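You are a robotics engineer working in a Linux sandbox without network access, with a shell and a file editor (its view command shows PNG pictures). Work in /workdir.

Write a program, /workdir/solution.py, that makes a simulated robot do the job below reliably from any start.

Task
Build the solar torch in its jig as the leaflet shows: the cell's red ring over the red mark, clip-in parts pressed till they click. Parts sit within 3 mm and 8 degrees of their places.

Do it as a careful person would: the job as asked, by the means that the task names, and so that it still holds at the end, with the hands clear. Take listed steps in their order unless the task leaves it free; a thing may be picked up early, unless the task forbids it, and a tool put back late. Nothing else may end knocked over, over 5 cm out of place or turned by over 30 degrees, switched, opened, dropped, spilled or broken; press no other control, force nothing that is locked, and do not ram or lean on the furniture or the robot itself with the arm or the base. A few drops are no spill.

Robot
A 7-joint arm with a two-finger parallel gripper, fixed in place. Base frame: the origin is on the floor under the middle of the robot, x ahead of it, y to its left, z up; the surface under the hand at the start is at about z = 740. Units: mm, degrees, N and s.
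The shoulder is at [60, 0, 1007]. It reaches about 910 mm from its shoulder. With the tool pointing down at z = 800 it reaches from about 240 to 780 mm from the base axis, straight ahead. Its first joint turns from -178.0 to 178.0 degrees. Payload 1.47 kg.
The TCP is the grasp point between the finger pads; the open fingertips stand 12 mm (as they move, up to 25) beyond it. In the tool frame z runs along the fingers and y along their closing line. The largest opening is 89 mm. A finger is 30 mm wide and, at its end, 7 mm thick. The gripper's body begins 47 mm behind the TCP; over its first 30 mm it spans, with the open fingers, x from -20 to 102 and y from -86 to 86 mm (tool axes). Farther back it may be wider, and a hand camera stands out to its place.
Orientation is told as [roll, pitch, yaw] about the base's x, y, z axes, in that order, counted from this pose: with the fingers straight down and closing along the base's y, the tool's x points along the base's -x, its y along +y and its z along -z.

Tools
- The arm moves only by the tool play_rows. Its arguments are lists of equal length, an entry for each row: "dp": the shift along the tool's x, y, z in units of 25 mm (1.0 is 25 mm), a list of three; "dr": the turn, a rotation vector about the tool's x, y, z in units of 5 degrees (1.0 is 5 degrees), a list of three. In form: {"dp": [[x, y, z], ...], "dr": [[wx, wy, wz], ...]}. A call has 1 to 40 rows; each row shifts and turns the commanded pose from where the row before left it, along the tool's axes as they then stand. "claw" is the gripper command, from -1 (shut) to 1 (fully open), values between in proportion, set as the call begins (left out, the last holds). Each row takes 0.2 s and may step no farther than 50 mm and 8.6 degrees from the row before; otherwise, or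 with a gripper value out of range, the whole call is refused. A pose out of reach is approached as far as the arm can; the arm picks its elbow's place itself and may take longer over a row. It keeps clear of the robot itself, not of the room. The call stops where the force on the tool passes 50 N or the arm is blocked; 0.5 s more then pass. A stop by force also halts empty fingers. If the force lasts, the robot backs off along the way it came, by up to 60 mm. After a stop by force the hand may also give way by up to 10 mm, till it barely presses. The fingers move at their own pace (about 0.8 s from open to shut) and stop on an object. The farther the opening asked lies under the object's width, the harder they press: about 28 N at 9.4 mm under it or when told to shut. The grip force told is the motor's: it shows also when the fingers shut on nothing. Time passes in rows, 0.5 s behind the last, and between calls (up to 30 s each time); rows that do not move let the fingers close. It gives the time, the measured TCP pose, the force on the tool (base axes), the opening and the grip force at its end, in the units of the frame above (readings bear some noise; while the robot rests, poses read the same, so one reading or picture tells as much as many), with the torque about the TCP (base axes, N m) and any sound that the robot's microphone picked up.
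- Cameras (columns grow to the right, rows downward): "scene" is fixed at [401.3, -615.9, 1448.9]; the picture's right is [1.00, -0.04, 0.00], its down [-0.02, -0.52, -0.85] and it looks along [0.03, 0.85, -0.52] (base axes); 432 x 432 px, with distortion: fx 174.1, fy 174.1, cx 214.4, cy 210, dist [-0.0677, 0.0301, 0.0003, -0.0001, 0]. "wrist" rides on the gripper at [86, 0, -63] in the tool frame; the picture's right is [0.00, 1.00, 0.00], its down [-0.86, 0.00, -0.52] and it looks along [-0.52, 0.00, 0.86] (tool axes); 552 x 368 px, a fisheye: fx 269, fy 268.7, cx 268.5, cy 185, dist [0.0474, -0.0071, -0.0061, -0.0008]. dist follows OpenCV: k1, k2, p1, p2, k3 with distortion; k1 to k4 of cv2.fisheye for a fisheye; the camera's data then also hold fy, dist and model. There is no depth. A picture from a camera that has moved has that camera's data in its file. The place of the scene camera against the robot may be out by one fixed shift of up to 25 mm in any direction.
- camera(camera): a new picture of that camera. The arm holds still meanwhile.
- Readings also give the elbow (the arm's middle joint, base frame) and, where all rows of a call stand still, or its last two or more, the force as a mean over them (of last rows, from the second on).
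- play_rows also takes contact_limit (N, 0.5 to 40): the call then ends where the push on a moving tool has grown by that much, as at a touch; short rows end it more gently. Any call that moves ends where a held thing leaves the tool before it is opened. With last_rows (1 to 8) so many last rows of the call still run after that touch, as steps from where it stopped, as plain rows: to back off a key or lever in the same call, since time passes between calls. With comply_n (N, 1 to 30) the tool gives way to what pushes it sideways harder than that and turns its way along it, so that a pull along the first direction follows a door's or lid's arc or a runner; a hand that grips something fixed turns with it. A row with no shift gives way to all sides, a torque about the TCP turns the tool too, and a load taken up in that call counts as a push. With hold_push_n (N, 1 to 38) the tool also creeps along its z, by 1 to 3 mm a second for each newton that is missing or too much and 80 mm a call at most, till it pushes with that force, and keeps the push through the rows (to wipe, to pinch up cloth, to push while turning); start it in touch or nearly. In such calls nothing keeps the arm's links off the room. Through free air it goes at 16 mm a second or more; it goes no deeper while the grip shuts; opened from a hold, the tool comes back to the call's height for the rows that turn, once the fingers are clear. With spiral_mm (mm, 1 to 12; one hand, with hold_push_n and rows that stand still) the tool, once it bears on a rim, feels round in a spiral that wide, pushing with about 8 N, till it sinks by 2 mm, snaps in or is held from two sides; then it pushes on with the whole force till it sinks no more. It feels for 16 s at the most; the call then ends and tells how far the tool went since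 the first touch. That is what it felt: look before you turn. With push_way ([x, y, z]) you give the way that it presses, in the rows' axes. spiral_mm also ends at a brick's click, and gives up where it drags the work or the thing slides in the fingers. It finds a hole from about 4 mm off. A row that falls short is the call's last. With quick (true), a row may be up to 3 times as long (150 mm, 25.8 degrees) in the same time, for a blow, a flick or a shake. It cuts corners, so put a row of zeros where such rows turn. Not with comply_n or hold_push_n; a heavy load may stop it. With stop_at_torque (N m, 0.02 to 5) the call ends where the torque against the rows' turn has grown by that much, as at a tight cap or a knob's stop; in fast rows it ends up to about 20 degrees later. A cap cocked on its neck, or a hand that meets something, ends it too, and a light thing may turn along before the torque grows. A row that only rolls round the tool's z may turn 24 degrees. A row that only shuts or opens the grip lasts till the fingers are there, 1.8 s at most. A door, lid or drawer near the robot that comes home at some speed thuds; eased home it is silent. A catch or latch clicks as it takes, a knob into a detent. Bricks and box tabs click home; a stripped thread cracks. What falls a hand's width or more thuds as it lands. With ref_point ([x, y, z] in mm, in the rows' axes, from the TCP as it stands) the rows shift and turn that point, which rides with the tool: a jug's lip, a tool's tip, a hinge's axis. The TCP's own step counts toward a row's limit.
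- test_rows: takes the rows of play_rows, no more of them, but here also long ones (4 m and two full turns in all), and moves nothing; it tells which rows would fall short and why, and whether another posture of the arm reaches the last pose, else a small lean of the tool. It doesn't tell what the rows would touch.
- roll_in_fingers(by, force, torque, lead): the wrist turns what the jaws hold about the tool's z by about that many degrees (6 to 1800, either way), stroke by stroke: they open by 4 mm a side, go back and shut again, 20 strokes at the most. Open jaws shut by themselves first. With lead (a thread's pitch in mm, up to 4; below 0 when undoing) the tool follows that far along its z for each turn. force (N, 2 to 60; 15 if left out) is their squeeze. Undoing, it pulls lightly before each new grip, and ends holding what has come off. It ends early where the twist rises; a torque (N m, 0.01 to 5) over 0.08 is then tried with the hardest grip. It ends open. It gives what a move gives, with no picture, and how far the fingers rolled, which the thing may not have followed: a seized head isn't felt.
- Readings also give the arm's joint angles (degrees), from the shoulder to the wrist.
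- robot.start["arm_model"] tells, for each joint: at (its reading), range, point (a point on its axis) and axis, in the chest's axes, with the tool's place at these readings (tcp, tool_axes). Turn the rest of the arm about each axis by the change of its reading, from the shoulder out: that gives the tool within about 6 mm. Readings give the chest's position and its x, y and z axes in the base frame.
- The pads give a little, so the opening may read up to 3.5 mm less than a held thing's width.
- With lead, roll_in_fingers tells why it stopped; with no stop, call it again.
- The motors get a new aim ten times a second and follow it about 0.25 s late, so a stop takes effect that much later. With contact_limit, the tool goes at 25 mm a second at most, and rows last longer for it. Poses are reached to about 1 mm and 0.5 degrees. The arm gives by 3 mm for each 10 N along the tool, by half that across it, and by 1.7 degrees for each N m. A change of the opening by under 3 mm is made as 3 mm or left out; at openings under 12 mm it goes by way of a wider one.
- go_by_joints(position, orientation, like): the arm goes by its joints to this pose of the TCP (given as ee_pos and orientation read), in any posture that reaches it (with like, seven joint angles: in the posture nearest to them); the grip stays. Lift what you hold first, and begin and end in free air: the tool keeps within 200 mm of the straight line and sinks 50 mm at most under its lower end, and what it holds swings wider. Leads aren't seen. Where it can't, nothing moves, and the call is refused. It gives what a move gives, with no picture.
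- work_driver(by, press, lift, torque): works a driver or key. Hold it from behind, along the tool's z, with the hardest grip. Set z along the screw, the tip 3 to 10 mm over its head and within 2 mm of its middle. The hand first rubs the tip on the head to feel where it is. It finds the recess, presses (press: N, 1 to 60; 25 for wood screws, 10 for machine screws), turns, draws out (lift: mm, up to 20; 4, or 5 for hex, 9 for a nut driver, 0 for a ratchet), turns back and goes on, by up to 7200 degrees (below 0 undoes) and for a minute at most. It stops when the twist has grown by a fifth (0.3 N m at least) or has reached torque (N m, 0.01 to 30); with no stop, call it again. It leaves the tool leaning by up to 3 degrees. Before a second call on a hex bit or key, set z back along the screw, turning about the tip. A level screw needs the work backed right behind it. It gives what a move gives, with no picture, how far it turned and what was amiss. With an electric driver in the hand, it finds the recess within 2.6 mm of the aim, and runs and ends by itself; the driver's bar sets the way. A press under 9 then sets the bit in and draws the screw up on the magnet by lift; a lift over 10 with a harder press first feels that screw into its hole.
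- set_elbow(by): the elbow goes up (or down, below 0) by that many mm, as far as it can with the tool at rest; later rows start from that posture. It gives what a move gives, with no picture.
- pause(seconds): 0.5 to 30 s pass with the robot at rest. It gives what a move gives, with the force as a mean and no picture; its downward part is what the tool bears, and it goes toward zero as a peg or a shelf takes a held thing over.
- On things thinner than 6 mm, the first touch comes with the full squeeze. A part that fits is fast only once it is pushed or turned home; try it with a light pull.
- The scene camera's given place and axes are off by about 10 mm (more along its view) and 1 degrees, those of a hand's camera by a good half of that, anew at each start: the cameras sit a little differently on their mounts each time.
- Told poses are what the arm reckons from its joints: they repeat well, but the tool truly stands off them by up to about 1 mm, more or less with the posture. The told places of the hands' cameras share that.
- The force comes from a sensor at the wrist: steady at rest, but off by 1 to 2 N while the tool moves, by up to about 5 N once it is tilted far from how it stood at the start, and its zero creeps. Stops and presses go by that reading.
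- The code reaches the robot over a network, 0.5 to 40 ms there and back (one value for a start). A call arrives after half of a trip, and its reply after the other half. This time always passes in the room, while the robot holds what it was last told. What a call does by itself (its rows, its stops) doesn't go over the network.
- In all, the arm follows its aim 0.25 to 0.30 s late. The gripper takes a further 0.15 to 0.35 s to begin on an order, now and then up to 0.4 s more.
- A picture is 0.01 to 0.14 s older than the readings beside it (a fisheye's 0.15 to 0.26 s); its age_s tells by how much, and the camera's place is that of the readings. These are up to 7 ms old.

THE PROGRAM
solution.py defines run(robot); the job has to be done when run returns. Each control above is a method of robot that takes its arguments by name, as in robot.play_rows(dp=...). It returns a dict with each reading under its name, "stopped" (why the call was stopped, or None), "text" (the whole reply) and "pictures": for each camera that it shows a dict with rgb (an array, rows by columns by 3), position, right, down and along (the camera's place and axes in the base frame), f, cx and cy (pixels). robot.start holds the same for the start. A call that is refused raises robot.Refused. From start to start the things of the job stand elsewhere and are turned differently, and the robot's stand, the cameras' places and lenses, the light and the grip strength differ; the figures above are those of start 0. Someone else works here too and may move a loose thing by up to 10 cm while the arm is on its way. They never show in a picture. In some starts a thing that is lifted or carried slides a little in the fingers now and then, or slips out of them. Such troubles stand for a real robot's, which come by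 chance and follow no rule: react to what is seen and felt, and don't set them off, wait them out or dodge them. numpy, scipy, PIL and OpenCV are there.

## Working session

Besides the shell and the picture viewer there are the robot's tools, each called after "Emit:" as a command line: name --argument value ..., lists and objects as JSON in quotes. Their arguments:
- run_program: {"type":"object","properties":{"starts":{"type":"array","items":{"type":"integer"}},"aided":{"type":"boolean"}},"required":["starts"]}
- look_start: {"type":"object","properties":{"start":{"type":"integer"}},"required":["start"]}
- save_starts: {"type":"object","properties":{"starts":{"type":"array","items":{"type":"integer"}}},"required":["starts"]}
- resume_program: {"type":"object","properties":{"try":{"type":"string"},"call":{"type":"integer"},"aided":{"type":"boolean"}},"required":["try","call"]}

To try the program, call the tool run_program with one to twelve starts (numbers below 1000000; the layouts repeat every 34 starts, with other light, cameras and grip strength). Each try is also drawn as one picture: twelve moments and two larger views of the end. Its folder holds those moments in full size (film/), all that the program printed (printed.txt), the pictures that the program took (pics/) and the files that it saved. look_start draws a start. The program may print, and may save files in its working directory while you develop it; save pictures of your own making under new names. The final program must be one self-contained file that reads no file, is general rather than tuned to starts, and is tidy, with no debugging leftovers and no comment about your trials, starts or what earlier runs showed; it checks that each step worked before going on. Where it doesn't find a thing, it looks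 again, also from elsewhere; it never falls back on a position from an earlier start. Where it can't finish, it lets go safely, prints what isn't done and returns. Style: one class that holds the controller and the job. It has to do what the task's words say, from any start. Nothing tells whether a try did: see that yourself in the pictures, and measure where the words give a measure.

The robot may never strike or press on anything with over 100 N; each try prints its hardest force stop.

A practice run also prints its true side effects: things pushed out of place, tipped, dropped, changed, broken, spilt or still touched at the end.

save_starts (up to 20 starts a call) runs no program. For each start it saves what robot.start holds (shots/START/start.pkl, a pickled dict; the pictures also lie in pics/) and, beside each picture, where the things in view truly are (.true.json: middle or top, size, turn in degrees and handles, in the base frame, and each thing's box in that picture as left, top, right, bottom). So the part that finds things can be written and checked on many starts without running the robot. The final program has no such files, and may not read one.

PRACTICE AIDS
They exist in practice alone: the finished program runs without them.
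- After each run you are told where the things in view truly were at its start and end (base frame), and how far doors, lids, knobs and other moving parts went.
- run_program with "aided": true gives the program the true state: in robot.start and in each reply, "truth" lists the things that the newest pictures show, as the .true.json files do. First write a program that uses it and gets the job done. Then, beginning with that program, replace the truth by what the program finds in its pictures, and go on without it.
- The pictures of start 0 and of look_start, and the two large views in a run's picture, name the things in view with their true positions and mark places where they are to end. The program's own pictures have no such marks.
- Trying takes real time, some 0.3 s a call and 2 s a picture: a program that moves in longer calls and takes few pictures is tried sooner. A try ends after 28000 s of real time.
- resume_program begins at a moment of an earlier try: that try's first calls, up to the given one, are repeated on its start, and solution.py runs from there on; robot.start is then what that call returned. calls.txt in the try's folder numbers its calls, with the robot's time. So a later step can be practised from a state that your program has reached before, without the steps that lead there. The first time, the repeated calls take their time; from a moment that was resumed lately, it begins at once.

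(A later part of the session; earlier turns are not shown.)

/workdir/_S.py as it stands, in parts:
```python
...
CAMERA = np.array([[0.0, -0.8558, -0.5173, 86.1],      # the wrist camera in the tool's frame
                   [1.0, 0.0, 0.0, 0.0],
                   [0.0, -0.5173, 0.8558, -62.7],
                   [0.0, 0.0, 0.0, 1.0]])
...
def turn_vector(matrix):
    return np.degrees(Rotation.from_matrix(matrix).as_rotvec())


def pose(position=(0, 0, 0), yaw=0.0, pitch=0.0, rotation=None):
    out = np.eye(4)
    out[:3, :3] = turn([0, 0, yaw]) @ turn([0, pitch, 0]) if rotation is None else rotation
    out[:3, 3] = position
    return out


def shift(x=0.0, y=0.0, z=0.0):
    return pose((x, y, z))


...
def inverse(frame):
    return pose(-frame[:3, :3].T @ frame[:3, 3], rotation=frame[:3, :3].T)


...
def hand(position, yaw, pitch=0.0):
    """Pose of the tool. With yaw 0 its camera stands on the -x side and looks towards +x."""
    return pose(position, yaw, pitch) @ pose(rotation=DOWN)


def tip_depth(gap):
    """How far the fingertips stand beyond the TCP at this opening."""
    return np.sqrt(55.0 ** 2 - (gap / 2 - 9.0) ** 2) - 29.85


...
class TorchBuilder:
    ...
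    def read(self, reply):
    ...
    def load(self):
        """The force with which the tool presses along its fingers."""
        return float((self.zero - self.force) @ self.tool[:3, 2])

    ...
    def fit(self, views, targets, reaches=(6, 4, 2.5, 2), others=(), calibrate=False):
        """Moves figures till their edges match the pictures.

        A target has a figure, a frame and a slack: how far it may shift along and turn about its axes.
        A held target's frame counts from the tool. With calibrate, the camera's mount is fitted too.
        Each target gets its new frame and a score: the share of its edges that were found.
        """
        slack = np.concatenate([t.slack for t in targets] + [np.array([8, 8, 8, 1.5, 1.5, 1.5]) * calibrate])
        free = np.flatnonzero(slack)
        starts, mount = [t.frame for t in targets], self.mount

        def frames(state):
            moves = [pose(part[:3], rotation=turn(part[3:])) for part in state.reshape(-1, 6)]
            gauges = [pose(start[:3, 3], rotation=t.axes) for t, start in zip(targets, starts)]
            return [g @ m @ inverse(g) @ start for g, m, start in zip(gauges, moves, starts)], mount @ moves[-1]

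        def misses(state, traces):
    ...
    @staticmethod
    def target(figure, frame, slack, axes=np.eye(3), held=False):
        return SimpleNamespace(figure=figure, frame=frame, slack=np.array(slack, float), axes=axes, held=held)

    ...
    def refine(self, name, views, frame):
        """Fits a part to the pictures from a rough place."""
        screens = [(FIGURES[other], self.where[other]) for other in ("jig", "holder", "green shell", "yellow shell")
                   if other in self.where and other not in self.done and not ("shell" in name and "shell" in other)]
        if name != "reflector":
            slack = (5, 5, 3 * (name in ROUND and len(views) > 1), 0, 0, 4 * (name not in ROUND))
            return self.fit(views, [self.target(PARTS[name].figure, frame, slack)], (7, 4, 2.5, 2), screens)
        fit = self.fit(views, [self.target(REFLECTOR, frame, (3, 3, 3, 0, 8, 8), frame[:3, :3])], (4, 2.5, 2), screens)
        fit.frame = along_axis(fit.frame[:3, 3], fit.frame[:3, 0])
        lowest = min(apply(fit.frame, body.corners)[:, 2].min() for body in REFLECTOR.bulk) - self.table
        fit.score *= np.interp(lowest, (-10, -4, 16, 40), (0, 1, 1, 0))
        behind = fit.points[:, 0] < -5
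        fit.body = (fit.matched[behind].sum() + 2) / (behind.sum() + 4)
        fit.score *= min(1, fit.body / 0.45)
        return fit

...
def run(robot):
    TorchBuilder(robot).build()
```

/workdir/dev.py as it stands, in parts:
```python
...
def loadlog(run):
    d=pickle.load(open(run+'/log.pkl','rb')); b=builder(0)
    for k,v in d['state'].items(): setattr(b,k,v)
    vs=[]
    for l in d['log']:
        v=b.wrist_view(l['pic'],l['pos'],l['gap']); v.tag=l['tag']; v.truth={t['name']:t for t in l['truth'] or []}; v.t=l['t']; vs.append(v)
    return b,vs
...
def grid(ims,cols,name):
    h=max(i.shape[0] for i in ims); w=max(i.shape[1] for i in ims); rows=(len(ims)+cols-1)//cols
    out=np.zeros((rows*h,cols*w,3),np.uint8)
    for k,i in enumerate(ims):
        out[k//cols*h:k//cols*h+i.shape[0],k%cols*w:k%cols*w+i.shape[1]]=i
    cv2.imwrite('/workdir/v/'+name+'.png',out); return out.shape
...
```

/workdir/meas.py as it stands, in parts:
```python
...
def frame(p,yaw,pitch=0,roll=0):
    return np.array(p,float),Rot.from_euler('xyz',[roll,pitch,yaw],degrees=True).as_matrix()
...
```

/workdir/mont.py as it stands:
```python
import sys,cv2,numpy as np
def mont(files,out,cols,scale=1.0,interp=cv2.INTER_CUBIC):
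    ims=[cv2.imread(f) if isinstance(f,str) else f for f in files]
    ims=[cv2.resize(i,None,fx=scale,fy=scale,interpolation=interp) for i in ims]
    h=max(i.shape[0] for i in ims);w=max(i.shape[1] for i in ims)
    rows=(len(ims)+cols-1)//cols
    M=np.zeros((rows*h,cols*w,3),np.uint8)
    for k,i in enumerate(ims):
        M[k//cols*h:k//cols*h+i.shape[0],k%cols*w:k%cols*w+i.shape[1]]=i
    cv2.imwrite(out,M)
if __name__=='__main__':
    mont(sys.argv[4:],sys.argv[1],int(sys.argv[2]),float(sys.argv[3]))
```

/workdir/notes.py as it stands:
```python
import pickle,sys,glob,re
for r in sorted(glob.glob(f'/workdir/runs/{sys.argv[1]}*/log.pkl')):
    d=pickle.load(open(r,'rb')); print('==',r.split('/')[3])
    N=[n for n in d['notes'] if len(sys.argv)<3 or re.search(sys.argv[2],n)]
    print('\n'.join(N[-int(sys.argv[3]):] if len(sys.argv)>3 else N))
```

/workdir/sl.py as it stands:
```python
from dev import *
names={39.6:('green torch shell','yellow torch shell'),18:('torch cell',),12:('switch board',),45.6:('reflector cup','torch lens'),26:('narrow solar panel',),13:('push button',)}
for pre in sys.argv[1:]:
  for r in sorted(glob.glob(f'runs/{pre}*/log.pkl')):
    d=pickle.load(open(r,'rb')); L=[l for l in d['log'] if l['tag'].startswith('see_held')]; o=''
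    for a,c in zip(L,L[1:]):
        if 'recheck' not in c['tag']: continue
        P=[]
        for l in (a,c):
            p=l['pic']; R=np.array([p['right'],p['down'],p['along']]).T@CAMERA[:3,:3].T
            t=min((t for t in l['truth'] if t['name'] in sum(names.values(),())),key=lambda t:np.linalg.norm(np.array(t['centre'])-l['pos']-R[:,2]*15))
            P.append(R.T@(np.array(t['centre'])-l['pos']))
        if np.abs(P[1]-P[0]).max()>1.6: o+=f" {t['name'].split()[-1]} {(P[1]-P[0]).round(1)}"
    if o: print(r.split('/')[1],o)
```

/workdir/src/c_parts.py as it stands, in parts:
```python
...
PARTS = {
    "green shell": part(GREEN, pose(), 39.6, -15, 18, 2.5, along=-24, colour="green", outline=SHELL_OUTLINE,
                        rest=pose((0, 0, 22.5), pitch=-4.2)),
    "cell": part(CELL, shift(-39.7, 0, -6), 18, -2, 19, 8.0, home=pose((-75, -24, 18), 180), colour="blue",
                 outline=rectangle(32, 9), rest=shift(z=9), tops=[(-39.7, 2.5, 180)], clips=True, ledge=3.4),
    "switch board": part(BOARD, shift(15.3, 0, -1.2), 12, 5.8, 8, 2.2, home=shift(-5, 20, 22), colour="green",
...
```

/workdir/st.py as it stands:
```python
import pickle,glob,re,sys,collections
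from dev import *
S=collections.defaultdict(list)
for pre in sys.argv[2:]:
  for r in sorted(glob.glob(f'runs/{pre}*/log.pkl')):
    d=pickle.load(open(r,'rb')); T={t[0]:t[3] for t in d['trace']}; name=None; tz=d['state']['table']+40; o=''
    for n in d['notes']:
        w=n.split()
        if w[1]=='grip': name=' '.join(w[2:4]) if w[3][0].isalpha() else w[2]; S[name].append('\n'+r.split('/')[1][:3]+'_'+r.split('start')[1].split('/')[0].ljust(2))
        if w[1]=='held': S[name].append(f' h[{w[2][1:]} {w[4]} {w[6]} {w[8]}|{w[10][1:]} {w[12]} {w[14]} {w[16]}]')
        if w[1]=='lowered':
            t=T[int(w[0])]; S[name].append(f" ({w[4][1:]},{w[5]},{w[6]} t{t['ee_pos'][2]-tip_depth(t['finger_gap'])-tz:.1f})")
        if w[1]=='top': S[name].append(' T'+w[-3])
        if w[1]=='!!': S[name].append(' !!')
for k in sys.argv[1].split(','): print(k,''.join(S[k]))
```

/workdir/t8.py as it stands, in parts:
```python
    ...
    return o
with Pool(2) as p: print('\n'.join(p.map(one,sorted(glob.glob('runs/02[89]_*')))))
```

Emit:
run_program --starts '[0,13,15,16,17,18,19,20,21,22]' --aided true

```text
start 0: the program ran to its end; ended at 666 s after 346 calls; force stops 0; side effects: none; picture: runs/030_start0/film.png
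truly, at the start (base frame, mm): green torch shell middle [569.0, 182.0, 751.0], turned 8.0 degrees; switch board middle [768.0, -30.0, 769.0], turned -96.0 degrees; reflector cup middle [694.0, -26.0, 762.0], turned -161.0 degrees; torch lens middle [749.0, -137.0, 766.0], turned -96.0 degrees; torch cell middle [732.0, 45.0, 758.0], turned 84.0 degrees; yellow torch shell middle [571.0, -198.0, 753.0], turned -38.0 degrees; narrow solar panel middle [778.0, 40.0, 764.0], turned -96.0 degrees; mirror disc middle [572.0, 286.0, 748.0], turned -90.0 degrees
truly, at the end (base frame, mm): green torch shell middle [608.0, -23.0, 768.0], turned -90.0 degrees; yellow torch shell middle [608.0, -23.0, 793.0], turned -89.0 degrees; narrow solar panel middle [607.0, 14.0, 799.0], turned -89.0 degrees; push button middle [608.0, -37.0, 802.0], turned -97.0 degrees; torch parts holder middle [748.0, -33.0, 759.0], turned -96.0 degrees; torch leaflet middle [927.0, -52.0, 873.0], turned -88.0 degrees; blue terminal block middle [602.0, -329.0, 755.0], turned -90.0 degrees; relay middle [657.0, -329.0, 761.0], turned -90.0 degrees; mirror disc middle [572.0, 286.0, 748.0], turned -90.0 degrees; capacitor middle [712.0, -329.0, 765.0], turned -90.0 degrees; light bar middle [667.0, 305.0, 769.0], turned -90.0 degrees; thumb bolt middle [773.0, 302.0, 814.0], turned -90.0 degrees; grey terminal block middle [657.0, -379.0, 755.0], turned -90.0 degrees; component holder middle [657.0, -379.0, 746.0], turned -90.0 degrees; light bar middle [667.0, 347.0, 769.0], turned -90.0 degrees; capacitor middle [712.0, -379.0, 765.0], turned 90.0 degrees
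The torch is built.

start 13: the program ran to its end; ended at 720 s after 357 calls; force stops 0; side effects: none; picture: runs/030_start13/film.png
truly, at the start (base frame, mm): green torch shell middle [318.0, -591.0, 751.0], turned -87.0 degrees; switch board middle [128.0, -667.0, 769.0], turned 176.0 degrees; reflector cup middle [371.0, -542.0, 753.0], turned -7.0 degrees; torch lens middle [19.0, -651.0, 766.0], turned 176.0 degrees; torch cell middle [201.0, -628.0, 758.0], turned -4.0 degrees; yellow torch shell middle [-56.0, -475.0, 753.0], turned 70.0 degrees; narrow solar panel middle [197.0, -674.0, 764.0], turned 176.0 degrees; lantern globe middle [518.0, -472.0, 777.0], turned 180.0 degrees; mirror disc middle [436.0, -472.0, 748.0], turned -180.0 degrees; lamp core middle [593.0, -472.0, 759.0], turned -172.0 degrees
truly, at the end (base frame, mm): green torch shell middle [128.0, -508.0, 768.0], turned -180.0 degrees; yellow torch shell middle [128.0, -508.0, 793.0], turned 180.0 degrees; narrow solar panel middle [165.0, -508.0, 799.0], turned 180.0 degrees; push button middle [113.0, -508.0, 802.0], turned -32.0 degrees; torch parts holder middle [124.0, -647.0, 759.0], turned 176.0 degrees; torch leaflet middle [203.0, -833.0, 873.0], turned -179.0 degrees; blue terminal block middle [-179.0, -502.0, 755.0], turned 180.0 degrees; relay middle [-180.0, -557.0, 761.0], turned 180.0 degrees; mirror disc middle [436.0, -472.0, 748.0], turned -180.0 degrees; capacitor middle [-180.0, -612.0, 765.0], turned -180.0 degrees; light bar middle [454.0, -567.0, 769.0], turned -180.0 degrees; thumb bolt middle [451.0, -673.0, 814.0], turned -180.0 degrees; grey terminal block middle [-229.0, -557.0, 755.0], turned 180.0 degrees; light bar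 middle [496.0, -567.0, 769.0], turned -180.0 degrees; component holder middle [-230.0, -557.0, 746.0], turned -180.0 degrees; capacitor middle [-230.0, -612.0, 765.0], turned 0.0 degrees
The torch is built.

start 15: the program ran to its end; ended at 624 s after 327 calls; force stops 0; side effects: none; picture: runs/030_start15/film.png
truly, at the start (base frame, mm): green torch shell middle [148.0, -450.0, 751.0], turned -54.0 degrees; switch board middle [27.0, -694.0, 769.0], turned -179.0 degrees; reflector cup middle [45.0, -596.0, 753.0], turned -104.0 degrees; torch lens middle [-82.0, -687.0, 766.0], turned -179.0 degrees; torch cell middle [96.0, -648.0, 758.0], turned 1.0 degrees; yellow torch shell middle [-171.0, -626.0, 753.0], turned -112.0 degrees; narrow solar panel middle [97.0, -695.0, 764.0], turned -179.0 degrees; push button middle [152.0, -584.0, 745.0], turned 75.0 degrees; mirror disc middle [336.0, -472.0, 748.0], turned -180.0 degrees; lantern globe middle [418.0, -472.0, 777.0], turned 180.0 degrees; light bar middle [354.0, -567.0, 769.0], turned -180.0 degrees; light bar middle [396.0, -567.0, 769.0], turned -180.0 degrees; lamp core middle [493.0, -472.0, 759.0], turned -172.0 degrees; thumb bolt middle [351.0, -673.0, 814.0], turned -180.0 degrees
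truly, at the end (base frame, mm): green torch shell middle [28.0, -507.0, 768.0], turned 180.0 degrees; yellow torch shell middle [28.0, -507.0, 793.0], turned -179.0 degrees; narrow solar panel middle [65.0, -507.0, 799.0], turned -179.0 degrees; push button middle [13.0, -508.0, 802.0], turned -29.0 degrees; torch parts holder middle [21.0, -674.0, 759.0], turned -179.0 degrees; torch leaflet middle [-4.0, -834.0, 873.0], turned -180.0 degrees; blue terminal block middle [-279.0, -502.0, 755.0], turned 180.0 degrees; relay middle [-280.0, -557.0, 761.0], turned 180.0 degrees; mirror disc middle [336.0, -472.0, 748.0], turned -180.0 degrees; capacitor middle [-280.0, -612.0, 765.0], turned -180.0 degrees; light bar middle [354.0, -567.0, 769.0], turned -180.0 degrees; thumb bolt middle [351.0, -673.0, 814.0], turned -180.0 degrees; yellow fuse middle [-329.0, -502.0, 755.0], turned 180.0 degrees; grey terminal block middle [-329.0, -557.0, 755.0], turned 180.0 degrees; light bar middle [396.0, -567.0, 769.0], turned -180.0 degrees; component holder middle [-330.0, -557.0, 746.0], turned -180.0 degrees
The torch is built.

start 16: the program ran to its end; ended at 722 s after 373 calls; force stops 0; side effects: none; picture: runs/030_start16/film.png
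truly, at the start (base frame, mm): green torch shell middle [322.0, -611.0, 751.0], turned -90.0 degrees; switch board middle [147.0, -694.0, 769.0], turned 176.0 degrees; reflector cup middle [70.0, -572.0, 753.0], turned -140.0 degrees; torch lens middle [39.0, -679.0, 766.0], turned 176.0 degrees; torch cell middle [220.0, -655.0, 758.0], turned -4.0 degrees; yellow torch shell middle [-2.0, -499.0, 753.0], turned -74.0 degrees; narrow solar panel middle [217.0, -701.0, 764.0], turned 176.0 degrees; blue terminal block middle [-129.0, -502.0, 755.0], turned 180.0 degrees; yellow fuse middle [-179.0, -502.0, 755.0], turned 180.0 degrees; relay middle [-130.0, -557.0, 761.0], turned 180.0 degrees; grey terminal block middle [-179.0, -557.0, 755.0], turned 180.0 degrees; green terminal block middle [-230.0, -502.0, 755.0], turned 0.0 degrees; capacitor middle [-130.0, -612.0, 765.0], turned -180.0 degrees; component holder middle [-180.0, -557.0, 746.0], turned -180.0 degrees; relay middle [-230.0, -557.0, 761.0], turned 0.0 degrees; capacitor middle [-180.0, -612.0, 765.0], turned 0.0 degrees
truly, at the end (base frame, mm): green torch shell middle [178.0, -508.0, 768.0], turned 180.0 degrees; yellow torch shell middle [178.0, -508.0, 793.0], turned -180.0 degrees; narrow solar panel middle [215.0, -508.0, 799.0], turned 180.0 degrees; push button middle [164.0, -508.0, 802.0], turned -83.0 degrees; torch parts holder middle [143.0, -674.0, 759.0], turned 176.0 degrees; blue terminal block middle [-129.0, -502.0, 755.0], turned 180.0 degrees; relay middle [-130.0, -557.0, 761.0], turned 180.0 degrees; mirror disc middle [486.0, -472.0, 748.0], turned -180.0 degrees; torch leaflet middle [108.0, -849.0, 873.0], turned -180.0 degrees; capacitor middle [-130.0, -612.0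, 765.0], turned -180.0 degrees; light bar middle [504.0, -567.0, 769.0], turned -180.0 degrees; thumb bolt middle [501.0, -673.0, 814.0], turned -180.0 degrees; grey terminal block middle [-179.0, -557.0, 755.0], turned 180.0 degrees; light bar middle [546.0, -567.0, 769.0], turned -180.0 degrees; component holder middle [-180.0, -557.0, 746.0], turned -180.0 degrees; capacitor middle [-180.0, -612.0, 765.0], turned 0.0 degrees
The torch is built.

start 17: the program ran to its end; ended at 417 s after 232 calls; force stops 0; side effects: none; picture: runs/030_start17/film.png
truly, at the start (base frame, mm): green torch shell middle [625.0, 167.0, 751.0], turned 29.0 degrees; switch board middle [725.0, -39.0, 769.0], turned -91.0 degrees; reflector cup middle [663.0, -262.0, 753.0], turned -158.0 degrees; torch lens middle [714.0, -148.0, 766.0], turned -91.0 degrees; torch cell middle [682.0, 32.0, 758.0], turned 89.0 degrees; yellow torch shell middle [528.0, -200.0, 753.0], turned -39.0 degrees; narrow solar panel middle [729.0, 31.0, 764.0], turned -91.0 degrees; blue terminal block middle [552.0, -329.0, 755.0], turned -90.0 degrees; yellow fuse middle [552.0, -379.0, 755.0], turned -90.0 degrees; relay middle [607.0, -330.0, 761.0], turned -90.0 degrees; grey terminal block middle [607.0, -379.0, 755.0], turned -90.0 degrees; green terminal block middle [552.0, -430.0, 755.0], turned 90.0 degrees; capacitor middle [662.0, -330.0, 765.0], turned -90.0 degrees
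truly, at the end (base frame, mm): green torch shell middle [557.0, -23.0, 768.0], turned -90.0 degrees; switch board middle [557.0, -37.0, 786.0], turned -90.0 degrees; reflector cup middle [557.0, -80.0, 783.0], turned -90.0 degrees; torch lens middle [714.0, -148.0, 766.0], turned -91.0 degrees; torch cell middle [557.0, 17.0, 774.0], turned -90.0 degrees; yellow torch shell middle [528.0, -200.0, 753.0], turned -39.0 degrees; narrow solar panel middle [729.0, 31.0, 764.0], turned -91.0 degrees; push button middle [743.0, -78.0, 759.0], turned -114.0 degrees; torch parts holder middle [705.0, -43.0, 759.0], turned -91.0 degrees; blue terminal block middle [552.0, -329.0, 755.0], turned -90.0 degrees; relay middle [607.0, -330.0, 761.0], turned -90.0 degrees; capacitor middle [662.0, -330.0, 765.0], turned -90.0 degrees; torch leaflet middle [894.0, -59.0, 873.0], turned -88.0 degrees; yellow fuse middle [552.0, -379.0, 755.0], turned -90.0 degrees; grey terminal block middle [607.0, -379.0, 755.0], turned -90.0 degrees; component holder middle [607.0, -380.0, 746.0], turned -90.0 degrees
Stopped: the reflector is not home. Not fitted: reflector, lens, yellow shell, solar panel, push button.

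start 18: the program crashed; ended at 675 s after 358 calls; force stops 0; side effects: none; picture: runs/030_start18/film.png
truly, at the start (base frame, mm): green torch shell middle [534.0, 248.0, 751.0], turned -3.0 degrees; switch board middle [697.0, 74.0, 769.0], turned -87.0 degrees; reflector cup middle [567.0, 105.0, 761.0], turned -110.0 degrees; torch lens middle [693.0, -35.0, 766.0], turned -87.0 degrees; torch cell middle [649.0, 142.0, 758.0], turned 93.0 degrees; yellow torch shell middle [521.0, -119.0, 753.0], turned -17.0 degrees; narrow solar panel middle [696.0, 144.0, 764.0], turned -87.0 degrees; mirror disc middle [522.0, 386.0, 748.0], turned -90.0 degrees; lantern globe middle [522.0, 468.0, 777.0], turned -90.0 degrees; light bar middle [617.0, 405.0, 769.0], turned -90.0 degrees; light bar middle [617.0, 447.0, 769.0], turned -90.0 degrees; thumb bolt middle [723.0, 402.0, 814.0], turned -90.0 degrees; lamp core middle [522.0, 543.0, 759.0], turned -82.0 degrees
truly, at the end (base frame, mm): green torch shell middle [556.0, 78.0, 768.0], turned -90.0 degrees; torch lens middle [557.0, 2.0, 780.0], turned -90.0 degrees; yellow torch shell middle [557.0, 76.0, 794.0], turned -90.0 degrees; narrow solar panel middle [696.0, 144.0, 764.0], turned -87.0 degrees; push button middle [679.0, 301.0, 745.0], turned -151.0 degrees; relay middle [607.0, -229.0, 761.0], turned -90.0 degrees; capacitor middle [662.0, -229.0, 765.0], turned -90.0 degrees; blue terminal block middle [552.0, -229.0, 755.0], turned -90.0 degrees; capacitor middle [662.0, -279.0, 765.0], turned 90.0 degrees; grey terminal block middle [607.0, -279.0, 755.0], turned -90.0 degrees; yellow fuse middle [552.0, -279.0, 755.0], turned -90.0 degrees; component holder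 middle [607.0, -279.0, 746.0], turned -90.0 degrees; torch parts holder middle [677.0, 68.0, 759.0], turned -87.0 degrees; relay middle [607.0, -329.0, 761.0], turned 90.0 degrees; green terminal block middle [552.0, -329.0, 755.0], turned 90.0 degrees; torch leaflet middle [868.0, 98.0, 873.0], turned -86.0 degrees
Trying again: the arm was stopped: stopped in row 10: the held thing left the tool; the commanded pose is now the measured one.
Trying again: the arm was stopped: stopped in row 6: the held thing left the tool; the commanded pose is now the measured one.
Trying again: the yellow shell has left the fingers.
Traceback (most recent call last):
  File "solution.py", line 1497, in run
    try: b.build()
         ~~~~~~~^^
  File "solution.py", line 1439, in build
    self.attempt(self.install, name)
    ~~~~~~~~~~~~^^^^^^^^^^^^^^^^^^^^
  File "solution.py", line 1484, in attempt
    r=super().attempt(logged,*a)
  File "solution.py", line 1428, in attempt
    return step(*arguments)
  File "solution.py", line 1482, in logged
    try: return step(*a)
                ~~~~^^^^
  File "solution.py", line 1397, in install
    self.fetch(name)
    ~~~~~~~~~~^^^^^^
  File "solution.py", line 1325, in fetch
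    self.take(name)
    ~~~~~~~~~^^^^^^
  File "solution.py", line 1300, in take
    frame = self.find(name)
  File "solution.py", line 1071, in find
    leads = [self.where[name]] * (name in self.where and PARTS[name].home is not None) + leads[:2] + [self.jig]
             ~~~~~~~~~~^^^^^^
KeyError: 'yellow shell'

start 19: the program ran to its end; ended at 785 s after 419 calls; force stops 0; side effects: none; picture: runs/030_start19/film.png
truly, at the start (base frame, mm): green torch shell middle [551.0, 391.0, 751.0], turned 16.0 degrees; switch board middle [701.0, 178.0, 769.0], turned -90.0 degrees; reflector cup middle [560.0, -51.0, 753.0], turned -116.0 degrees; torch lens middle [694.0, 68.0, 766.0], turned -90.0 degrees; torch cell middle [657.0, 247.0, 758.0], turned 90.0 degrees; yellow torch shell middle [607.0, 6.0, 753.0], turned 3.0 degrees; narrow solar panel middle [703.0, 248.0, 764.0], turned -90.0 degrees; push button middle [593.0, 101.0, 753.0], turned -150.0 degrees; torch parts holder middle [681.0, 172.0, 759.0], turned -90.0 degrees; blue terminal block middle [552.0, -129.0, 755.0], turned -90.0 degrees; relay middle [607.0, -129.0, 761.0], turned -90.0 degrees; yellow fuse middle [552.0, -179.0, 755.0], turned -90.0 degrees; capacitor middle [662.0, -129.0, 765.0], turned -90.0 degrees; grey terminal block middle [607.0, -179.0, 755.0], turned -90.0 degrees; component holder middle [607.0, -179.0, 746.0], turned -90.0 degrees; mirror disc middle [522.0, 486.0, 748.0], turned -90.0 degrees
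truly, at the end (base frame, mm): green torch shell middle [557.0, 177.0, 768.0], turned -90.0 degrees; yellow torch shell middle [557.0, 177.0, 793.0], turned -89.0 degrees; narrow solar panel middle [557.0, 214.0, 799.0], turned -89.0 degrees; push button middle [557.0, 163.0, 802.0], turned -179.0 degrees; torch parts holder middle [682.0, 172.0, 759.0], turned -90.0 degrees; torch leaflet middle [879.0, 230.0, 873.0], turned -89.0 degrees; mirror disc middle [522.0, 486.0, 748.0], turned -90.0 degrees; light bar middle [617.0, 505.0, 769.0], turned -90.0 degrees; thumb bolt middle [723.0, 502.0, 814.0], turned -90.0 degrees; light bar middle [617.0, 547.0, 769.0], turned -90.0 degrees; component holder middle [607.0, -179.0, 746.0], turned -90.0 degrees; lantern globe middle [522.0, 568.0, 777.0], turned -90.0 degrees; thumb bolt middle [723.0, 554.0, 814.0], turned -90.0 degrees; light bar holder middle [617.0, 568.0, 749.0], turned -90.0 degrees; light bar middle [617.0, 589.0, 769.0], turned -90.0 degrees
Trying again: the green shell does not go into its seat.
The torch is built.

start 20: the program ran to its end; ended at 686 s after 357 calls; force stops 0; side effects: none; picture: runs/030_start20/film.png
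truly, at the start (base frame, mm): green torch shell middle [634.0, 159.0, 751.0], turned 2.0 degrees; switch board middle [769.0, -70.0, 769.0], turned -92.0 degrees; reflector cup middle [661.0, 6.0, 753.0], turned -45.0 degrees; torch lens middle [758.0, -179.0, 766.0], turned -92.0 degrees; torch cell middle [727.0, 1.0, 758.0], turned 88.0 degrees; yellow torch shell middle [451.0, -119.0, 753.0], turned -6.0 degrees; narrow solar panel middle [773.0, 0.0, 764.0], turned -92.0 degrees; push button middle [700.0, 78.0, 745.0], turned -171.0 degrees; mirror disc middle [572.0, 286.0, 748.0], turned -90.0 degrees; torch parts holder middle [749.0, -75.0, 759.0], turned -92.0 degrees
truly, at the end (base frame, mm): green torch shell middle [608.0, -22.0, 768.0], turned -90.0 degrees; torch lens middle [608.0, -99.0, 780.0], turned -90.0 degrees; yellow torch shell middle [608.0, -22.0, 793.0], turned -90.0 degrees; narrow solar panel middle [608.0, 15.0, 799.0], turned -90.0 degrees; push button middle [608.0, -36.0, 802.0], turned 99.0 degrees; torch parts holder middle [749.0, -75.0, 759.0], turned -92.0 degrees; torch leaflet middle [935.0, -15.0, 873.0], turned -93.0 degrees; blue terminal block middle [602.0, -329.0, 755.0], turned -90.0 degrees; relay middle [657.0, -329.0, 761.0], turned -90.0 degrees; mirror disc middle [572.0, 286.0, 748.0], turned -90.0 degrees; capacitor middle [712.0, -329.0, 765.0], turned -90.0 degrees; light bar middle [667.0, 305.0, 769.0], turned -90.0 degrees; thumb bolt middle [773.0, 302.0, 814.0], turned -90.0 degrees; yellow fuse middle [602.0, -379.0, 755.0], turned -90.0 degrees; grey terminal block middle [657.0, -379.0, 755.0], turned -90.0 degrees; component holder middle [657.0, -379.0, 746.0], turned -90.0 degrees
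The torch is built.

start 21: the program ran to its end; ended at 613 s after 307 calls; force stops 0; side effects: none; picture: runs/030_start21/film.png
truly, at the start (base frame, mm): green torch shell middle [393.0, -569.0, 751.0], turned -107.0 degrees; switch board middle [173.0, -643.0, 769.0], turned 175.0 degrees; reflector cup middle [51.0, -558.0, 753.0], turned 170.0 degrees; torch cell middle [247.0, -605.0, 758.0], turned -5.0 degrees; yellow torch shell middle [-37.0, -614.0, 753.0], turned -97.0 degrees; narrow solar panel middle [243.0, -651.0, 764.0], turned 175.0 degrees; lantern globe middle [568.0, -472.0, 777.0], turned 180.0 degrees; mirror disc middle [486.0, -472.0, 748.0], turned -180.0 degrees; lamp core middle [643.0, -472.0, 759.0], turned -172.0 degrees; light bar middle [504.0, -567.0, 769.0], turned -180.0 degrees
truly, at the end (base frame, mm): green torch shell middle [177.0, -506.0, 768.0], turned -180.0 degrees; yellow torch shell middle [177.0, -506.0, 793.0], turned -180.0 degrees; narrow solar panel middle [214.0, -506.0, 799.0], turned -180.0 degrees; push button middle [109.0, -642.0, 760.0], turned -116.0 degrees; torch parts holder middle [170.0, -623.0, 759.0], turned 175.0 degrees; torch leaflet middle [147.0, -825.0, 873.0], turned -177.0 degrees; capacitor middle [-130.0, -612.0, 765.0], turned -180.0 degrees; relay middle [-130.0, -557.0, 761.0], turned 180.0 degrees; capacitor middle [-180.0, -612.0, 765.0], turned 0.0 degrees; grey terminal block middle [-179.0, -557.0, 755.0], turned 180.0 degrees; component holder middle [-180.0, -557.0, 746.0], turned -180.0 degrees; yellow fuse middle [-179.0, -502.0, 755.0], turned 180.0 degrees; relay middle [-230.0, -557.0, 761.0], turned 0.0 degrees; green terminal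 block middle [-230.0, -502.0, 755.0], turned 0.0 degrees; thumb bolt middle [501.0, -673.0, 814.0], turned -180.0 degrees
Stopped: the fingers have no room at the push button. Not fitted: push button.

start 22: the program ran to its end; ended at 686 s after 357 calls; force stops 0; side effects: none; picture: runs/030_start22/film.png
truly, at the start (base frame, mm): green torch shell middle [607.0, 341.0, 751.0], turned 14.0 degrees; switch board middle [756.0, 133.0, 769.0], turned -88.0 degrees; reflector cup middle [671.0, 84.0, 757.0], turned 154.0 degrees; torch lens middle [751.0, 24.0, 766.0], turned -88.0 degrees; torch cell middle [710.0, 202.0, 758.0], turned 92.0 degrees; yellow torch shell middle [584.0, -44.0, 753.0], turned 1.0 degrees; narrow solar panel middle [756.0, 203.0, 764.0], turned -88.0 degrees; mirror disc middle [572.0, 436.0, 748.0], turned -90.0 degrees; torch parts holder middle [736.0, 128.0, 759.0], turned -88.0 degrees
truly, at the end (base frame, mm): green torch shell middle [607.0, 128.0, 768.0], turned -90.0 degrees; yellow torch shell middle [607.0, 128.0, 793.0], turned -90.0 degrees; narrow solar panel middle [607.0, 165.0, 799.0], turned -89.0 degrees; push button middle [607.0, 113.0, 802.0], turned -162.0 degrees; torch parts holder middle [736.0, 128.0, 759.0], turned -88.0 degrees; torch leaflet middle [943.0, 64.0, 873.0], turned -90.0 degrees; relay middle [657.0, -179.0, 761.0], turned -90.0 degrees; mirror disc middle [572.0, 436.0, 748.0], turned -90.0 degrees; light bar middle [667.0, 455.0, 769.0], turned -90.0 degrees; thumb bolt middle [773.0, 452.0, 814.0], turned -90.0 degrees; light bar middle [667.0, 497.0, 769.0], turned -90.0 degrees; component holder middle [657.0, -229.0, 746.0], turned -90.0 degrees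; lantern globe middle [572.0, 518.0, 777.0], turned -90.0 degrees; thumb bolt middle [773.0, 504.0, 814.0], turned -90.0 degrees; light bar holder middle [667.0, 518.0, 749.0], turned -90.0 degrees; light bar middle [667.0, 539.0, 769.0], turned -90.0 degrees
The torch is built.
```

```bash
cd /workdir; python3 notes.py 030_start17 . 14 | cut -c1-150; python3 notes.py 030_start18 . 26| cut -c1-150; python3 notes.py 030_start19 . 200 | head -24| cut -c1-150; python3 notes.py 030_start21 . 5| cut -c1-150
```

```text
== 030_start17
149 grip reflector 4.5 (True, 45.6, 57.6, (-152.63311227827953, array([-22.42,  14.93,   0.  ])))
153 last look (0.1 0.0 -0.3 y-0.6 p0.3 r-0.4) 0.68
160 closed (-0.1 -0.0 -0.2 y-0.0 p-0.3 r-0.0) 0.69
163 held (-0.1 -0.0 -0.2 y-0.0 p-0.3 r-0.0) 0.69 slide (0.7 0.2 0.1 y-0.0 p0.5 r-0.0) 0.54
171 lowered 0 0 (0.5 0.3 5.9 y-0.2 p-0.1 r0.2) None
180 lowered 1 0 (0.9 0.1 5.8 y-0.0 p0.2 r0.0) None
186 lowered -1 0 (-1.1 0.4 6.3 y0.2 p0.1 r0.0) None
192 lowered 0 1 (0.7 1.2 5.9 y-0.0 p-0.3 r-0.1) None
201 lowered 0 -1 (-0.1 -1.0 6.1 y-0.0 p0.3 r0.0) None
210 lowered 2 0 (2.1 -0.0 5.8 y0.1 p-0.1 r-0.0) None
215 lowered -2 0 (-1.9 0.1 6.1 y0.2 p-0.1 r0.0) None
220 lowered 3 0 (3.7 0.7 5.4 y0.2 p-0.1 r0.1) None
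228 top reflector 2.7 2.7 1
229 !! Trouble the reflector is not home
== 030_start18
245 grip lens 8.5 (True, 46, 58, (-87.3621258118286, array([ 0., -0.,  0.])))
249 last look (-0.0 0.0 0.0 y-0.0 p-0.0 r0.0) 0.65
255 closed (0.5 0.1 0.0 y-0.0 p-0.7 r0.0) 0.59
258 held (0.5 0.1 0.0 y-0.0 p-0.7 r0.0) 0.59 slide (1.0 -0.0 -0.4 y0.0 p-0.9 r-0.0) 0.87
263 lowered 0 0 (0.4 -0.3 4.1 y0.2 p-0.0 r-0.1) None
270 top lens -0.2 -0.2 1
274 top lens -0.4 -0.4 1
278 torch (-0.2 -0.3 40.0 y0.5 p-0.0 r0.0) 0.87
278 seated lens (0.9 0.3 -0.1 y0.0 p0.1 r0.0) 0.85
280 looked yellow shell 0.69 (-0.5 -0.3 0.0 y0.2 p-0.0 r0.0)
280 grip yellow shell 3.0 (True, 39.6, 51.6, (163.56345649967065, array([ 0., -0.,  0.])))
284 last look (-0.1 -0.1 0.0 y0.2 p-0.0 r0.0) 0.6
292 closed (0.7 -0.4 0.9 y-0.2 p-1.1 r-0.0) 0.62
293 !! Miss the arm was stopped: stopped in row 6: the held thing left the tool; the commanded pose is now the measured one
297 looked yellow shell 0.68 (-0.2 -0.8 0.0 y-1.2 p-0.0 r0.0)
297 grip yellow shell 3.0 (True, 39.6, 51.6, (162.65299772592616, array([ 0., -0.,  0.])))
301 last look (-0.3 -0.0 0.0 y0.1 p-0.0 r0.0) 0.6
308 closed (0.2 -0.4 1.0 y-0.2 p-1.0 r-0.0) 0.58
311 held (0.2 -0.4 1.0 y-0.2 p-1.0 r-0.0) 0.58 slide (-1.2 0.7 -3.0 y-0.0 p1.0 r-0.0) 0.36
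315 lowered 0 0 (-0.1 0.7 6.8 y0.3 p0.4 r-0.0) None
322 lowered 1 0 (0.3 0.4 7.2 y-0.1 p-0.0 r0.0) None
331 lowered -1 0 (-0.5 0.6 7.3 y-0.1 p0.1 r0.1) None
335 lowered 0 1 (-0.2 1.7 7.4 y-0.1 p-0.2 r-0.4) None
341 lowered 0 -1 (-0.4 -0.6 7.2 y0.1 p0.1 r-0.2) None
348 !! Miss the yellow shell has left the fingers
352 looked yellow shell 0.22 (0.0 2.0 0.0 y-0.1 p-0.0 r0.0)
== 030_start19
29 looked push button 0.86 (0.2 0.2 -0.6 y-0.0 p-0.0 r0.0)
29 away push button 2.5 (True, 13, 20, (179.99197302522822, array([ 0., -0.,  0.])))
33 last look (0.1 -0.5 0.0 y-0.0 p-0.0 r0.0) 0.67
39 closed (0.7 0.0 0.2 y-0.0 p0.1 r-0.0) 0.4
50 height -0.02
54 looked green shell 0.95 (-0.1 0.5 0.0 y0.3 p-0.0 r0.0)
54 grip green shell 4.7 (True, 39.6, 51.6, (-163.74890761097095, array([ 1.18, -4.03,  0.  ])))
58 last look (-0.1 -0.0 0.0 y-0.0 p-0.0 r-0.0) 0.88
63 closed (-1.2 -0.1 -1.5 y-0.2 p-0.4 r-0.0) 0.44
66 held (-1.2 -0.1 -1.5 y-0.2 p-0.4 r-0.0) 0.44 slide (-0.9 -0.1 -0.5 y-0.0 p0.4 r-0.0) 0.42
75 lowered 0 0 (-0.3 -0.4 17.6 y0.3 p0.7 r0.2) None
80 lowered 1 0 (1.3 0.1 16.5 y0.3 p-0.1 r0.0) None
84 lowered -1 0 (-1.2 -0.7 16.5 y-0.2 p-0.2 r0.0) None
89 lowered 0 1 (-0.4 1.0 16.2 y-0.3 p-0.1 r-0.1) None
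95 lowered 0 -1 (0.2 -0.4 16.2 y0.1 p-0.1 r0.2) None
101 lowered 2 0 (2.6 0.4 16.7 y-0.1 p0.1 r0.3) None
109 lowered -2 0 (-2.3 0.1 16.1 y0.0 p-0.4 r0.2) None
114 lowered 3 0 (2.8 0.5 16.4 y-0.3 p0.1 r-0.1) None
118 lowered -3 0 (-3.2 0.3 16.4 y0.0 p-0.0 r0.1) None
119 !! Miss the green shell does not go into its seat
128 looked green shell 0.92 (-2.0 6.0 -22.9 y6.7 p0.0 r0.8)
128 grip green shell 4.7 (True, 39.6, 51.6, (-82.99294314065898, array([ 4.17,  0.51, -0.  ])))
132 last look (-0.2 -0.4 0.0 y0.1 p-0.0 r0.0) 0.8
== 030_start21
302 torch (-0.8 -0.4 40.0 y0.2 p-0.0 r0.0) 0.59
302 seated solar panel (1.9 -0.8 -0.2 y-0.0 p0.7 r-0.0) 0.87
306 looked push button 0.97 (0.0 -0.7 0.5 y0.0 p-0.0 r0.0)
306 grip push button -2.3 (False, 13, 25, (-119.974463258426, array([ 0., -0.,  0.])))
306 !! Trouble the fingers have no room at the push button
```

```bash
cd /workdir; python3 sl.py 030; python3 - <<'E'
from dev import *
ims=[]
def at(run,n):
    d=pickle.load(open(f'runs/{run}/log.pkl','rb')); return min(d['log'],key=lambda l:abs(l['n']-n))
for run,n,name in(('030_start19',58,'green'),('030_start19',63,'green'),('030_start19',66,'green'),('030_start18',308,'yellow torch'),('030_start18',311,'yellow torch'),('030_start21',304,'push'),('030_start21',306,'push')):
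    l=at(run,n); print(run,l['n'],l['pos'].round(1),[(t['centre'],t['yaw'],t['tilt']) for t in l['truth'] if name in t['name']])
    im=(255*(l['pic']['rgb']/255)**.8).astype(np.uint8)[...,::-1]
    ims.append(im[:,140:400] if '21' not in run else cv2.resize(im[40:224,205:335],(260,368),interpolation=cv2.INTER_CUBIC))
grid(ims,7,'a')
E
```

```text
030_start19 58 [522.4 382.4 814.8] [([551.0, 391.0, 751.0], 16.0, 4)]
030_start19 63 [525.8 383.  769.2] [([551.0, 391.0, 751.0], 17.0, 4)]
030_start19 66 [557.4 202.  828.3] [([557.0, 180.0, 801.0], -90.0, 12)]
030_start18 308 [ 509.6 -115.6  766.9] [([520.0, -119.0, 753.0], -17.0, 0)]
030_start18 311 [555.   89.  842.5] [([555.0, 78.0, 824.0], -89.0, 1)]
030_start21 304 [ 135.4 -642.6  861. ] [([109.0, -642.0, 760.0], -116.0, 14)]
030_start21 306 [  82.3 -641.8  860.4] [([109.0, -642.0, 760.0], -116.0, 14)]
```

View /workdir/v/a.png

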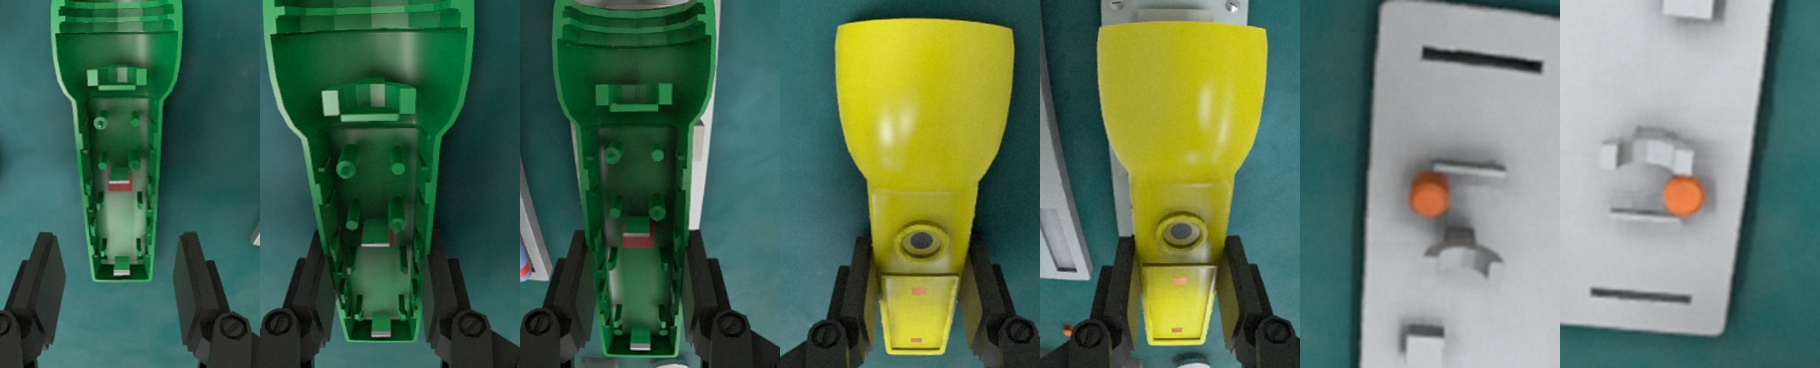

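```bash
cd /workdir; cat > sl.py <<'E'
from dev import *
N=('green torch shell','yellow torch shell','torch cell','switch board','reflector cup','torch lens','narrow solar panel','push button')
n=0
for pre in sys.argv[1:]:
  for r in sorted(glob.glob(f'runs/{pre}*/log.pkl')):
    d=pickle.load(open(r,'rb')); o=''; H={int(x.split()[0]) for x in d['notes'] if x.split()[1]=='held'}
    L=[l for l in d['log'] if l['tag'].startswith('see_held')]
    for a,c in zip(L,L[1:]):
        if c['n'] not in H: continue
        P=[]; n+=1
        for l in (a,c):
            p=l['pic']; R=np.array([p['right'],p['down'],p['along']]).T@CAMERA[:3,:3].T
            t=min((t for t in l['truth'] if t['name'] in N and (not P or t['name']==nm)),key=lambda t:np.linalg.norm(np.array(t['centre'])-l['pos']-R[:,2]*15),default=None)
            if t is None: break
            nm=t['name']; P.append(R.T@(np.array(t['centre'])-l['pos']))
        if len(P)>1 and (np.abs(P[1]-P[0]).max()>1.7 or (t['tilt']>2 and 'refl' not in nm)): o+=f" | {c['n']} {nm} {(P[1]-P[0]).round(1)} tilt {t['tilt']}"
    if o: print(r.split('/')[1],o)
print(n,'pairs')
E
python3 sl.py 028 029 030
```

```text
028_start3  | 136 torch cell [-1.6 -0.1  0. ] tilt 12 | 208 reflector cup [-2.1 -0.2 -0.3] tilt 22 | 244 torch lens [-0.8  0.1 -0.2] tilt 4
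028_start4  | 119 torch cell [ 0.6  0.3 -0.8] tilt 12 | 270 yellow torch shell [ 1.8 -0.8  0. ] tilt 0 | 355 push button [ 0.5 -0.6  0.2] tilt 3
028_start5  | 87 torch cell [-0.8 -2.3  0.5] tilt 11 | 180 reflector cup [ 1.8 -1.4  1.8] tilt 53 | 217 torch lens [-0.3 -0.  -0.1] tilt 5
028_start6  | 103 torch cell [0.3 1.  0.2] tilt 11 | 208 torch lens [0.5 0.8 0.3] tilt 4
028_start7  | 105 torch cell [-1.   1.8 -0.1] tilt 12 | 210 torch lens [-0.8 -0.3 -0. ] tilt 3 | 250 yellow torch shell [0.6 1.7 0.2] tilt 0
028_start8  | 72 green torch shell [-0.3  0.3 -1.6] tilt 4 | 114 torch cell [-0.3 -0.9 -0.3] tilt 10 | 345 push button [ 0.1 -0.9  0.3] tilt 3
029_start1  | 80 torch cell [-1.4  0.3 -0.1] tilt 11 | 260 torch lens [-0.7  0.4  0.6] tilt 3 | 380 push button [-0.8  0.7  0.5] tilt 4
029_start10  | 110 torch cell [-0.8 -0.2 -0.2] tilt 10
029_start11  | 134 torch cell [-1.4  0.2  0.7] tilt 10 | 242 torch lens [-0.2 -0.7 -0.3] tilt 3
029_start12  | 108 torch cell [0.3 0.4 0.6] tilt 11 | 374 push button [0.3 0.  2.3] tilt 0
029_start14  | 114 torch cell [-0.5  0.6  0.1] tilt 11 | 223 torch lens [-0.5  0.1  0.4] tilt 4
029_start15  | 77 torch cell [-0.1  1.8  0.2] tilt 12
029_start2  | 118 torch cell [-1.  -0.1  0.3] tilt 11 | 234 torch lens [ 0.8 -0.6  0.5] tilt 3 | 355 push button [-0.4  0.9  0.5] tilt 3
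029_start9  | 111 torch cell [ 1.3 -1.5 -0.4] tilt 12 | 221 torch lens [0.4 0.5 0.1] tilt 3
030_start0  | 72 green torch shell [ 1.8 -1.3 -0.1] tilt 1 | 101 torch cell [ 3.1 -0.  -0. ] tilt 10 | 206 torch lens [-0.3 -0.6  0.1] tilt 4
030_start13  | 100 torch cell [-0.2  1.1 -0.2] tilt 10 | 216 torch lens [ 0.4 -0.2 -0. ] tilt 3
030_start15  | 80 torch cell [0.5 1.1 0. ] tilt 11 | 181 torch lens [-0.3 -0.  -0.4] tilt 4
030_start16  | 135 torch cell [-0.9 -1.4 -0. ] tilt 12 | 351 push button [-0.7 -0.3  0.7] tilt 3
030_start17  | 48 green torch shell [-0.9  2.1 -0.8] tilt 4 | 77 torch cell [-0.8  0.8  0.6] tilt 11
030_start18  | 98 torch cell [ 0.4 -0.6  2.9] tilt 21 | 311 yellow torch shell [-0.  -0.2  4.6] tilt 1
030_start19  | 66 green torch shell [-3.   1.3  7.2] tilt 12 | 167 torch cell [-0.1  0.1  0.6] tilt 12 | 270 torch lens [-0.1 -0.2 -0.2] tilt 3 | 395 push button [-0.1  0.3  0. ] tilt 4
030_start20  | 101 torch cell [ 0.3 -0.3 -0.3] tilt 12
030_start21  | 97 torch cell [ 0.2  0.4 -0.1] tilt 10
030_start22  | 81 green torch shell [-0.1  1.9 -0.4] tilt 1 | 111 torch cell [-0.9  1.9  0.7] tilt 11 | 216 torch lens [ 0.4 -0.2 -0.4] tilt 4 | 336 push button [0.5 1.1 0.6] tilt 4
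182 pairs
```

```bash
cd /workdir
python3 - <<'E'
p='src/d_ctrl.py'; s=open(p).read()
s=s.replace('''            gauges = [pose(start[:3, 3], rotation=t.axes) for t, start in zip(targets, starts)]
            return [g @ m @ inverse(g) @ start for g, m, start in zip(gauges, moves, starts)], mount @ moves[-1]
''','''            return [t.gauge @ m @ inverse(t.gauge) @ start for t, m, start in zip(targets, moves, starts)], mount @ moves[-1]
''')
s=s.replace('''    def target(figure, frame, slack, axes=np.eye(3), held=False):
        return SimpleNamespace(figure=figure, frame=frame, slack=np.array(slack, float), axes=axes, held=held)''','''    def target(figure, frame, slack, gauge=None, held=False):
        gauge = pose(frame[:3, 3]) if gauge is None else gauge
        return SimpleNamespace(figure=figure, frame=frame, slack=np.array(slack, float), gauge=gauge, held=held)''')
s=s.replace("how far it may shift along and turn about its axes.","how far it may shift along and turn about a gauge's axes.")
open(p,'w').write(s)
p='src/e_survey.py'; s=open(p).read()
s=s.replace("(3, 3, 3, 0, 8, 8), frame[:3, :3])","(3, 3, 3, 0, 8, 8), frame)")
open(p,'w').write(s)
E
cat > t9.py <<'E'
from dev import *
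from multiprocessing import Pool
import collections
GAM=eval(sys.argv[1])
def see(b,v,name,frame,slides):
    spec=PARTS[name]; pivot=shift(z=tip_depth(v.gap)-4); fits=[]
    for drop,swing in slides:
        start=pivot@pose((0,0,drop),pitch=swing)@inverse(pivot)@frame
        f=b.fit([v],[b.target(spec.in_hand or spec.figure,start,(1,.5,2.5,.3,4,.3),pivot,True)],(6,4,2.5,2))
        f.d=inverse(pivot)@f.frame@inverse(frame)@pivot; f.ang=turn_vector(f.d[:3,:3])[1]
        f.rank=f.score-0.015*np.linalg.norm(f.d[:3,3])-0.005*abs(f.ang); fits.append(f)
    return max(fits,key=lambda f:f.rank)
def one(run):
    b,vs=loadlog(run); d=pickle.load(open(run+'/log.pkl','rb')); out=[]
    name=None
    for x in d['notes']:
        w=x.split()
        if w[1]=='grip': name=' '.join(w[2:4]) if w[3][0].isalpha() else w[2]
        if w[1]=='held':
            k=[i for i,l in enumerate(d['log']) if l['n']==int(w[0])][0]; a,c=vs[k-1],vs[k]; spec=PARTS[name]
            if name in GAM:
                for v in(a,c): v.rgb=24*np.sqrt(v.rgb)
            f=inverse(hand((spec.along,0,spec.tips+tip_depth(spec.width)),0 if name=='lens' else 180))
            if name=='lens': f=f
            A=see(b,a,name,f,[(0,0)]); C=see(b,c,name,A.frame,[(z,p) for z in(0,3,6) for p in(0,-7,7,-14,14)])
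            out.append((name,run[5:].replace('start',''),A.score,C.score,C.d[0,3],C.d[2,3],C.ang,A.d[0,3],A.d[2,3],A.ang))
    return out
cv2.setNumThreads(1)
with Pool(2) as p: R=sum(p.map(one,sorted(glob.glob('runs/02[89]_*')+glob.glob('runs/030*'))),[])
for name in PARTS:
    X=[r for r in R if r[0]==name]; A=np.array([r[2:] for r in X])
    print(name,'med',np.median(A,0),'min',A[:,:2].min(0))
    for r in X:
        if np.hypot(r[4],r[5])>1.5 or abs(r[6])>3: print('    ',r[1],np.array(r[2:7]))
E
python3 t9.py "['switch board','push button']"
```

```text
green shell med [ 0.85  0.83  0.1   0.05 -0.14  0.51 -0.64  0.58] min [0.74 0.69]
     030_19 [  0.83   0.96  -1.85   1.36 -12.05]
cell med [ 0.77  0.89  0.24  0.13 -0.8   0.08  0.04  0.01] min [0.68 0.69]
     030_18 [0.78 0.88 0.59 2.31 0.19]
switch board med [ 0.5   0.7  -0.12  0.28  0.22 -0.24 -0.98  0.58] min [0.3  0.45]
     028_3 [ 0.5   0.73 -0.15  2.37 -0.22]
     028_4 [0.4  0.64 0.07 0.09 5.83]
     028_5 [ 0.69  0.65 -0.27 -1.13  8.64]
     028_6 [ 0.54  0.85 -0.11  2.26  0.04]
     028_7 [ 0.3   0.7  -0.18  2.09 -0.1 ]
     029_12 [0.4  0.66 0.11 0.23 6.02]
     029_15 [0.5  0.65 0.13 0.28 5.32]
     029_2 [ 0.47  0.7  -0.13  2.36 -0.88]
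     030_0 [  0.68   0.55  -0.26  -1.34 -14.16]
     030_16 [ 0.4   0.78 -0.24  1.8  -1.17]
     030_19 [ 0.4   0.7  -0.21  2.07 -1.02]
     030_20 [ 0.55  0.7  -0.26  1.87 -1.25]
     030_21 [0.5  0.6  0.11 0.29 5.56]
reflector med [ 0.68  0.77  0.03  0.02  0.06 -0.03 -0.04 -0.06] min [0.32 0.45]
     028_5 [0.43 0.79 0.55 1.05 9.38]
     029_10 [ 0.45  0.46 -0.11 -0.37  4.75]
     030_17 [ 0.32  0.46  0.08 -0.09 -5.68]
lens med [ 0.55  0.65 -0.24 -0.19 -1.09 -0.07 -0.15  0.22] min [0.52 0.5 ]
     028_5 [ 0.55  0.53 -0.24 -1.21 -6.64]
     028_6 [ 0.56  0.7  -0.5  -1.05 -3.11]
     030_0 [ 0.53  0.64 -0.25  2.14  4.64]
     030_15 [ 0.54  0.61 -0.06 -0.26 -6.42]
     030_19 [ 0.54  0.84 -0.53 -0.83 -3.01]
     030_22 [ 0.54  0.65 -0.27 -1.26 -6.  ]
yellow shell med [ 0.71  0.74 -0.06  0.06 -0.04 -0.03  0.19  0.97] min [0.65 0.67]
     030_18 [0.76 0.76 0.01 5.37 1.19]
solar panel med [ 0.72  0.93 -0.02 -0.13 -0.01  0.28  0.52 -1.39] min [0.52 0.78]
     030_0 [ 0.61  0.88 -0.35  2.79 -4.11]
push button med [ 0.5   0.4   0.02  0.16  0.01 -0.02  0.   -0.  ] min [0.4 0.3]
     029_12 [0.65 0.45 0.33 1.92 0.37]
```

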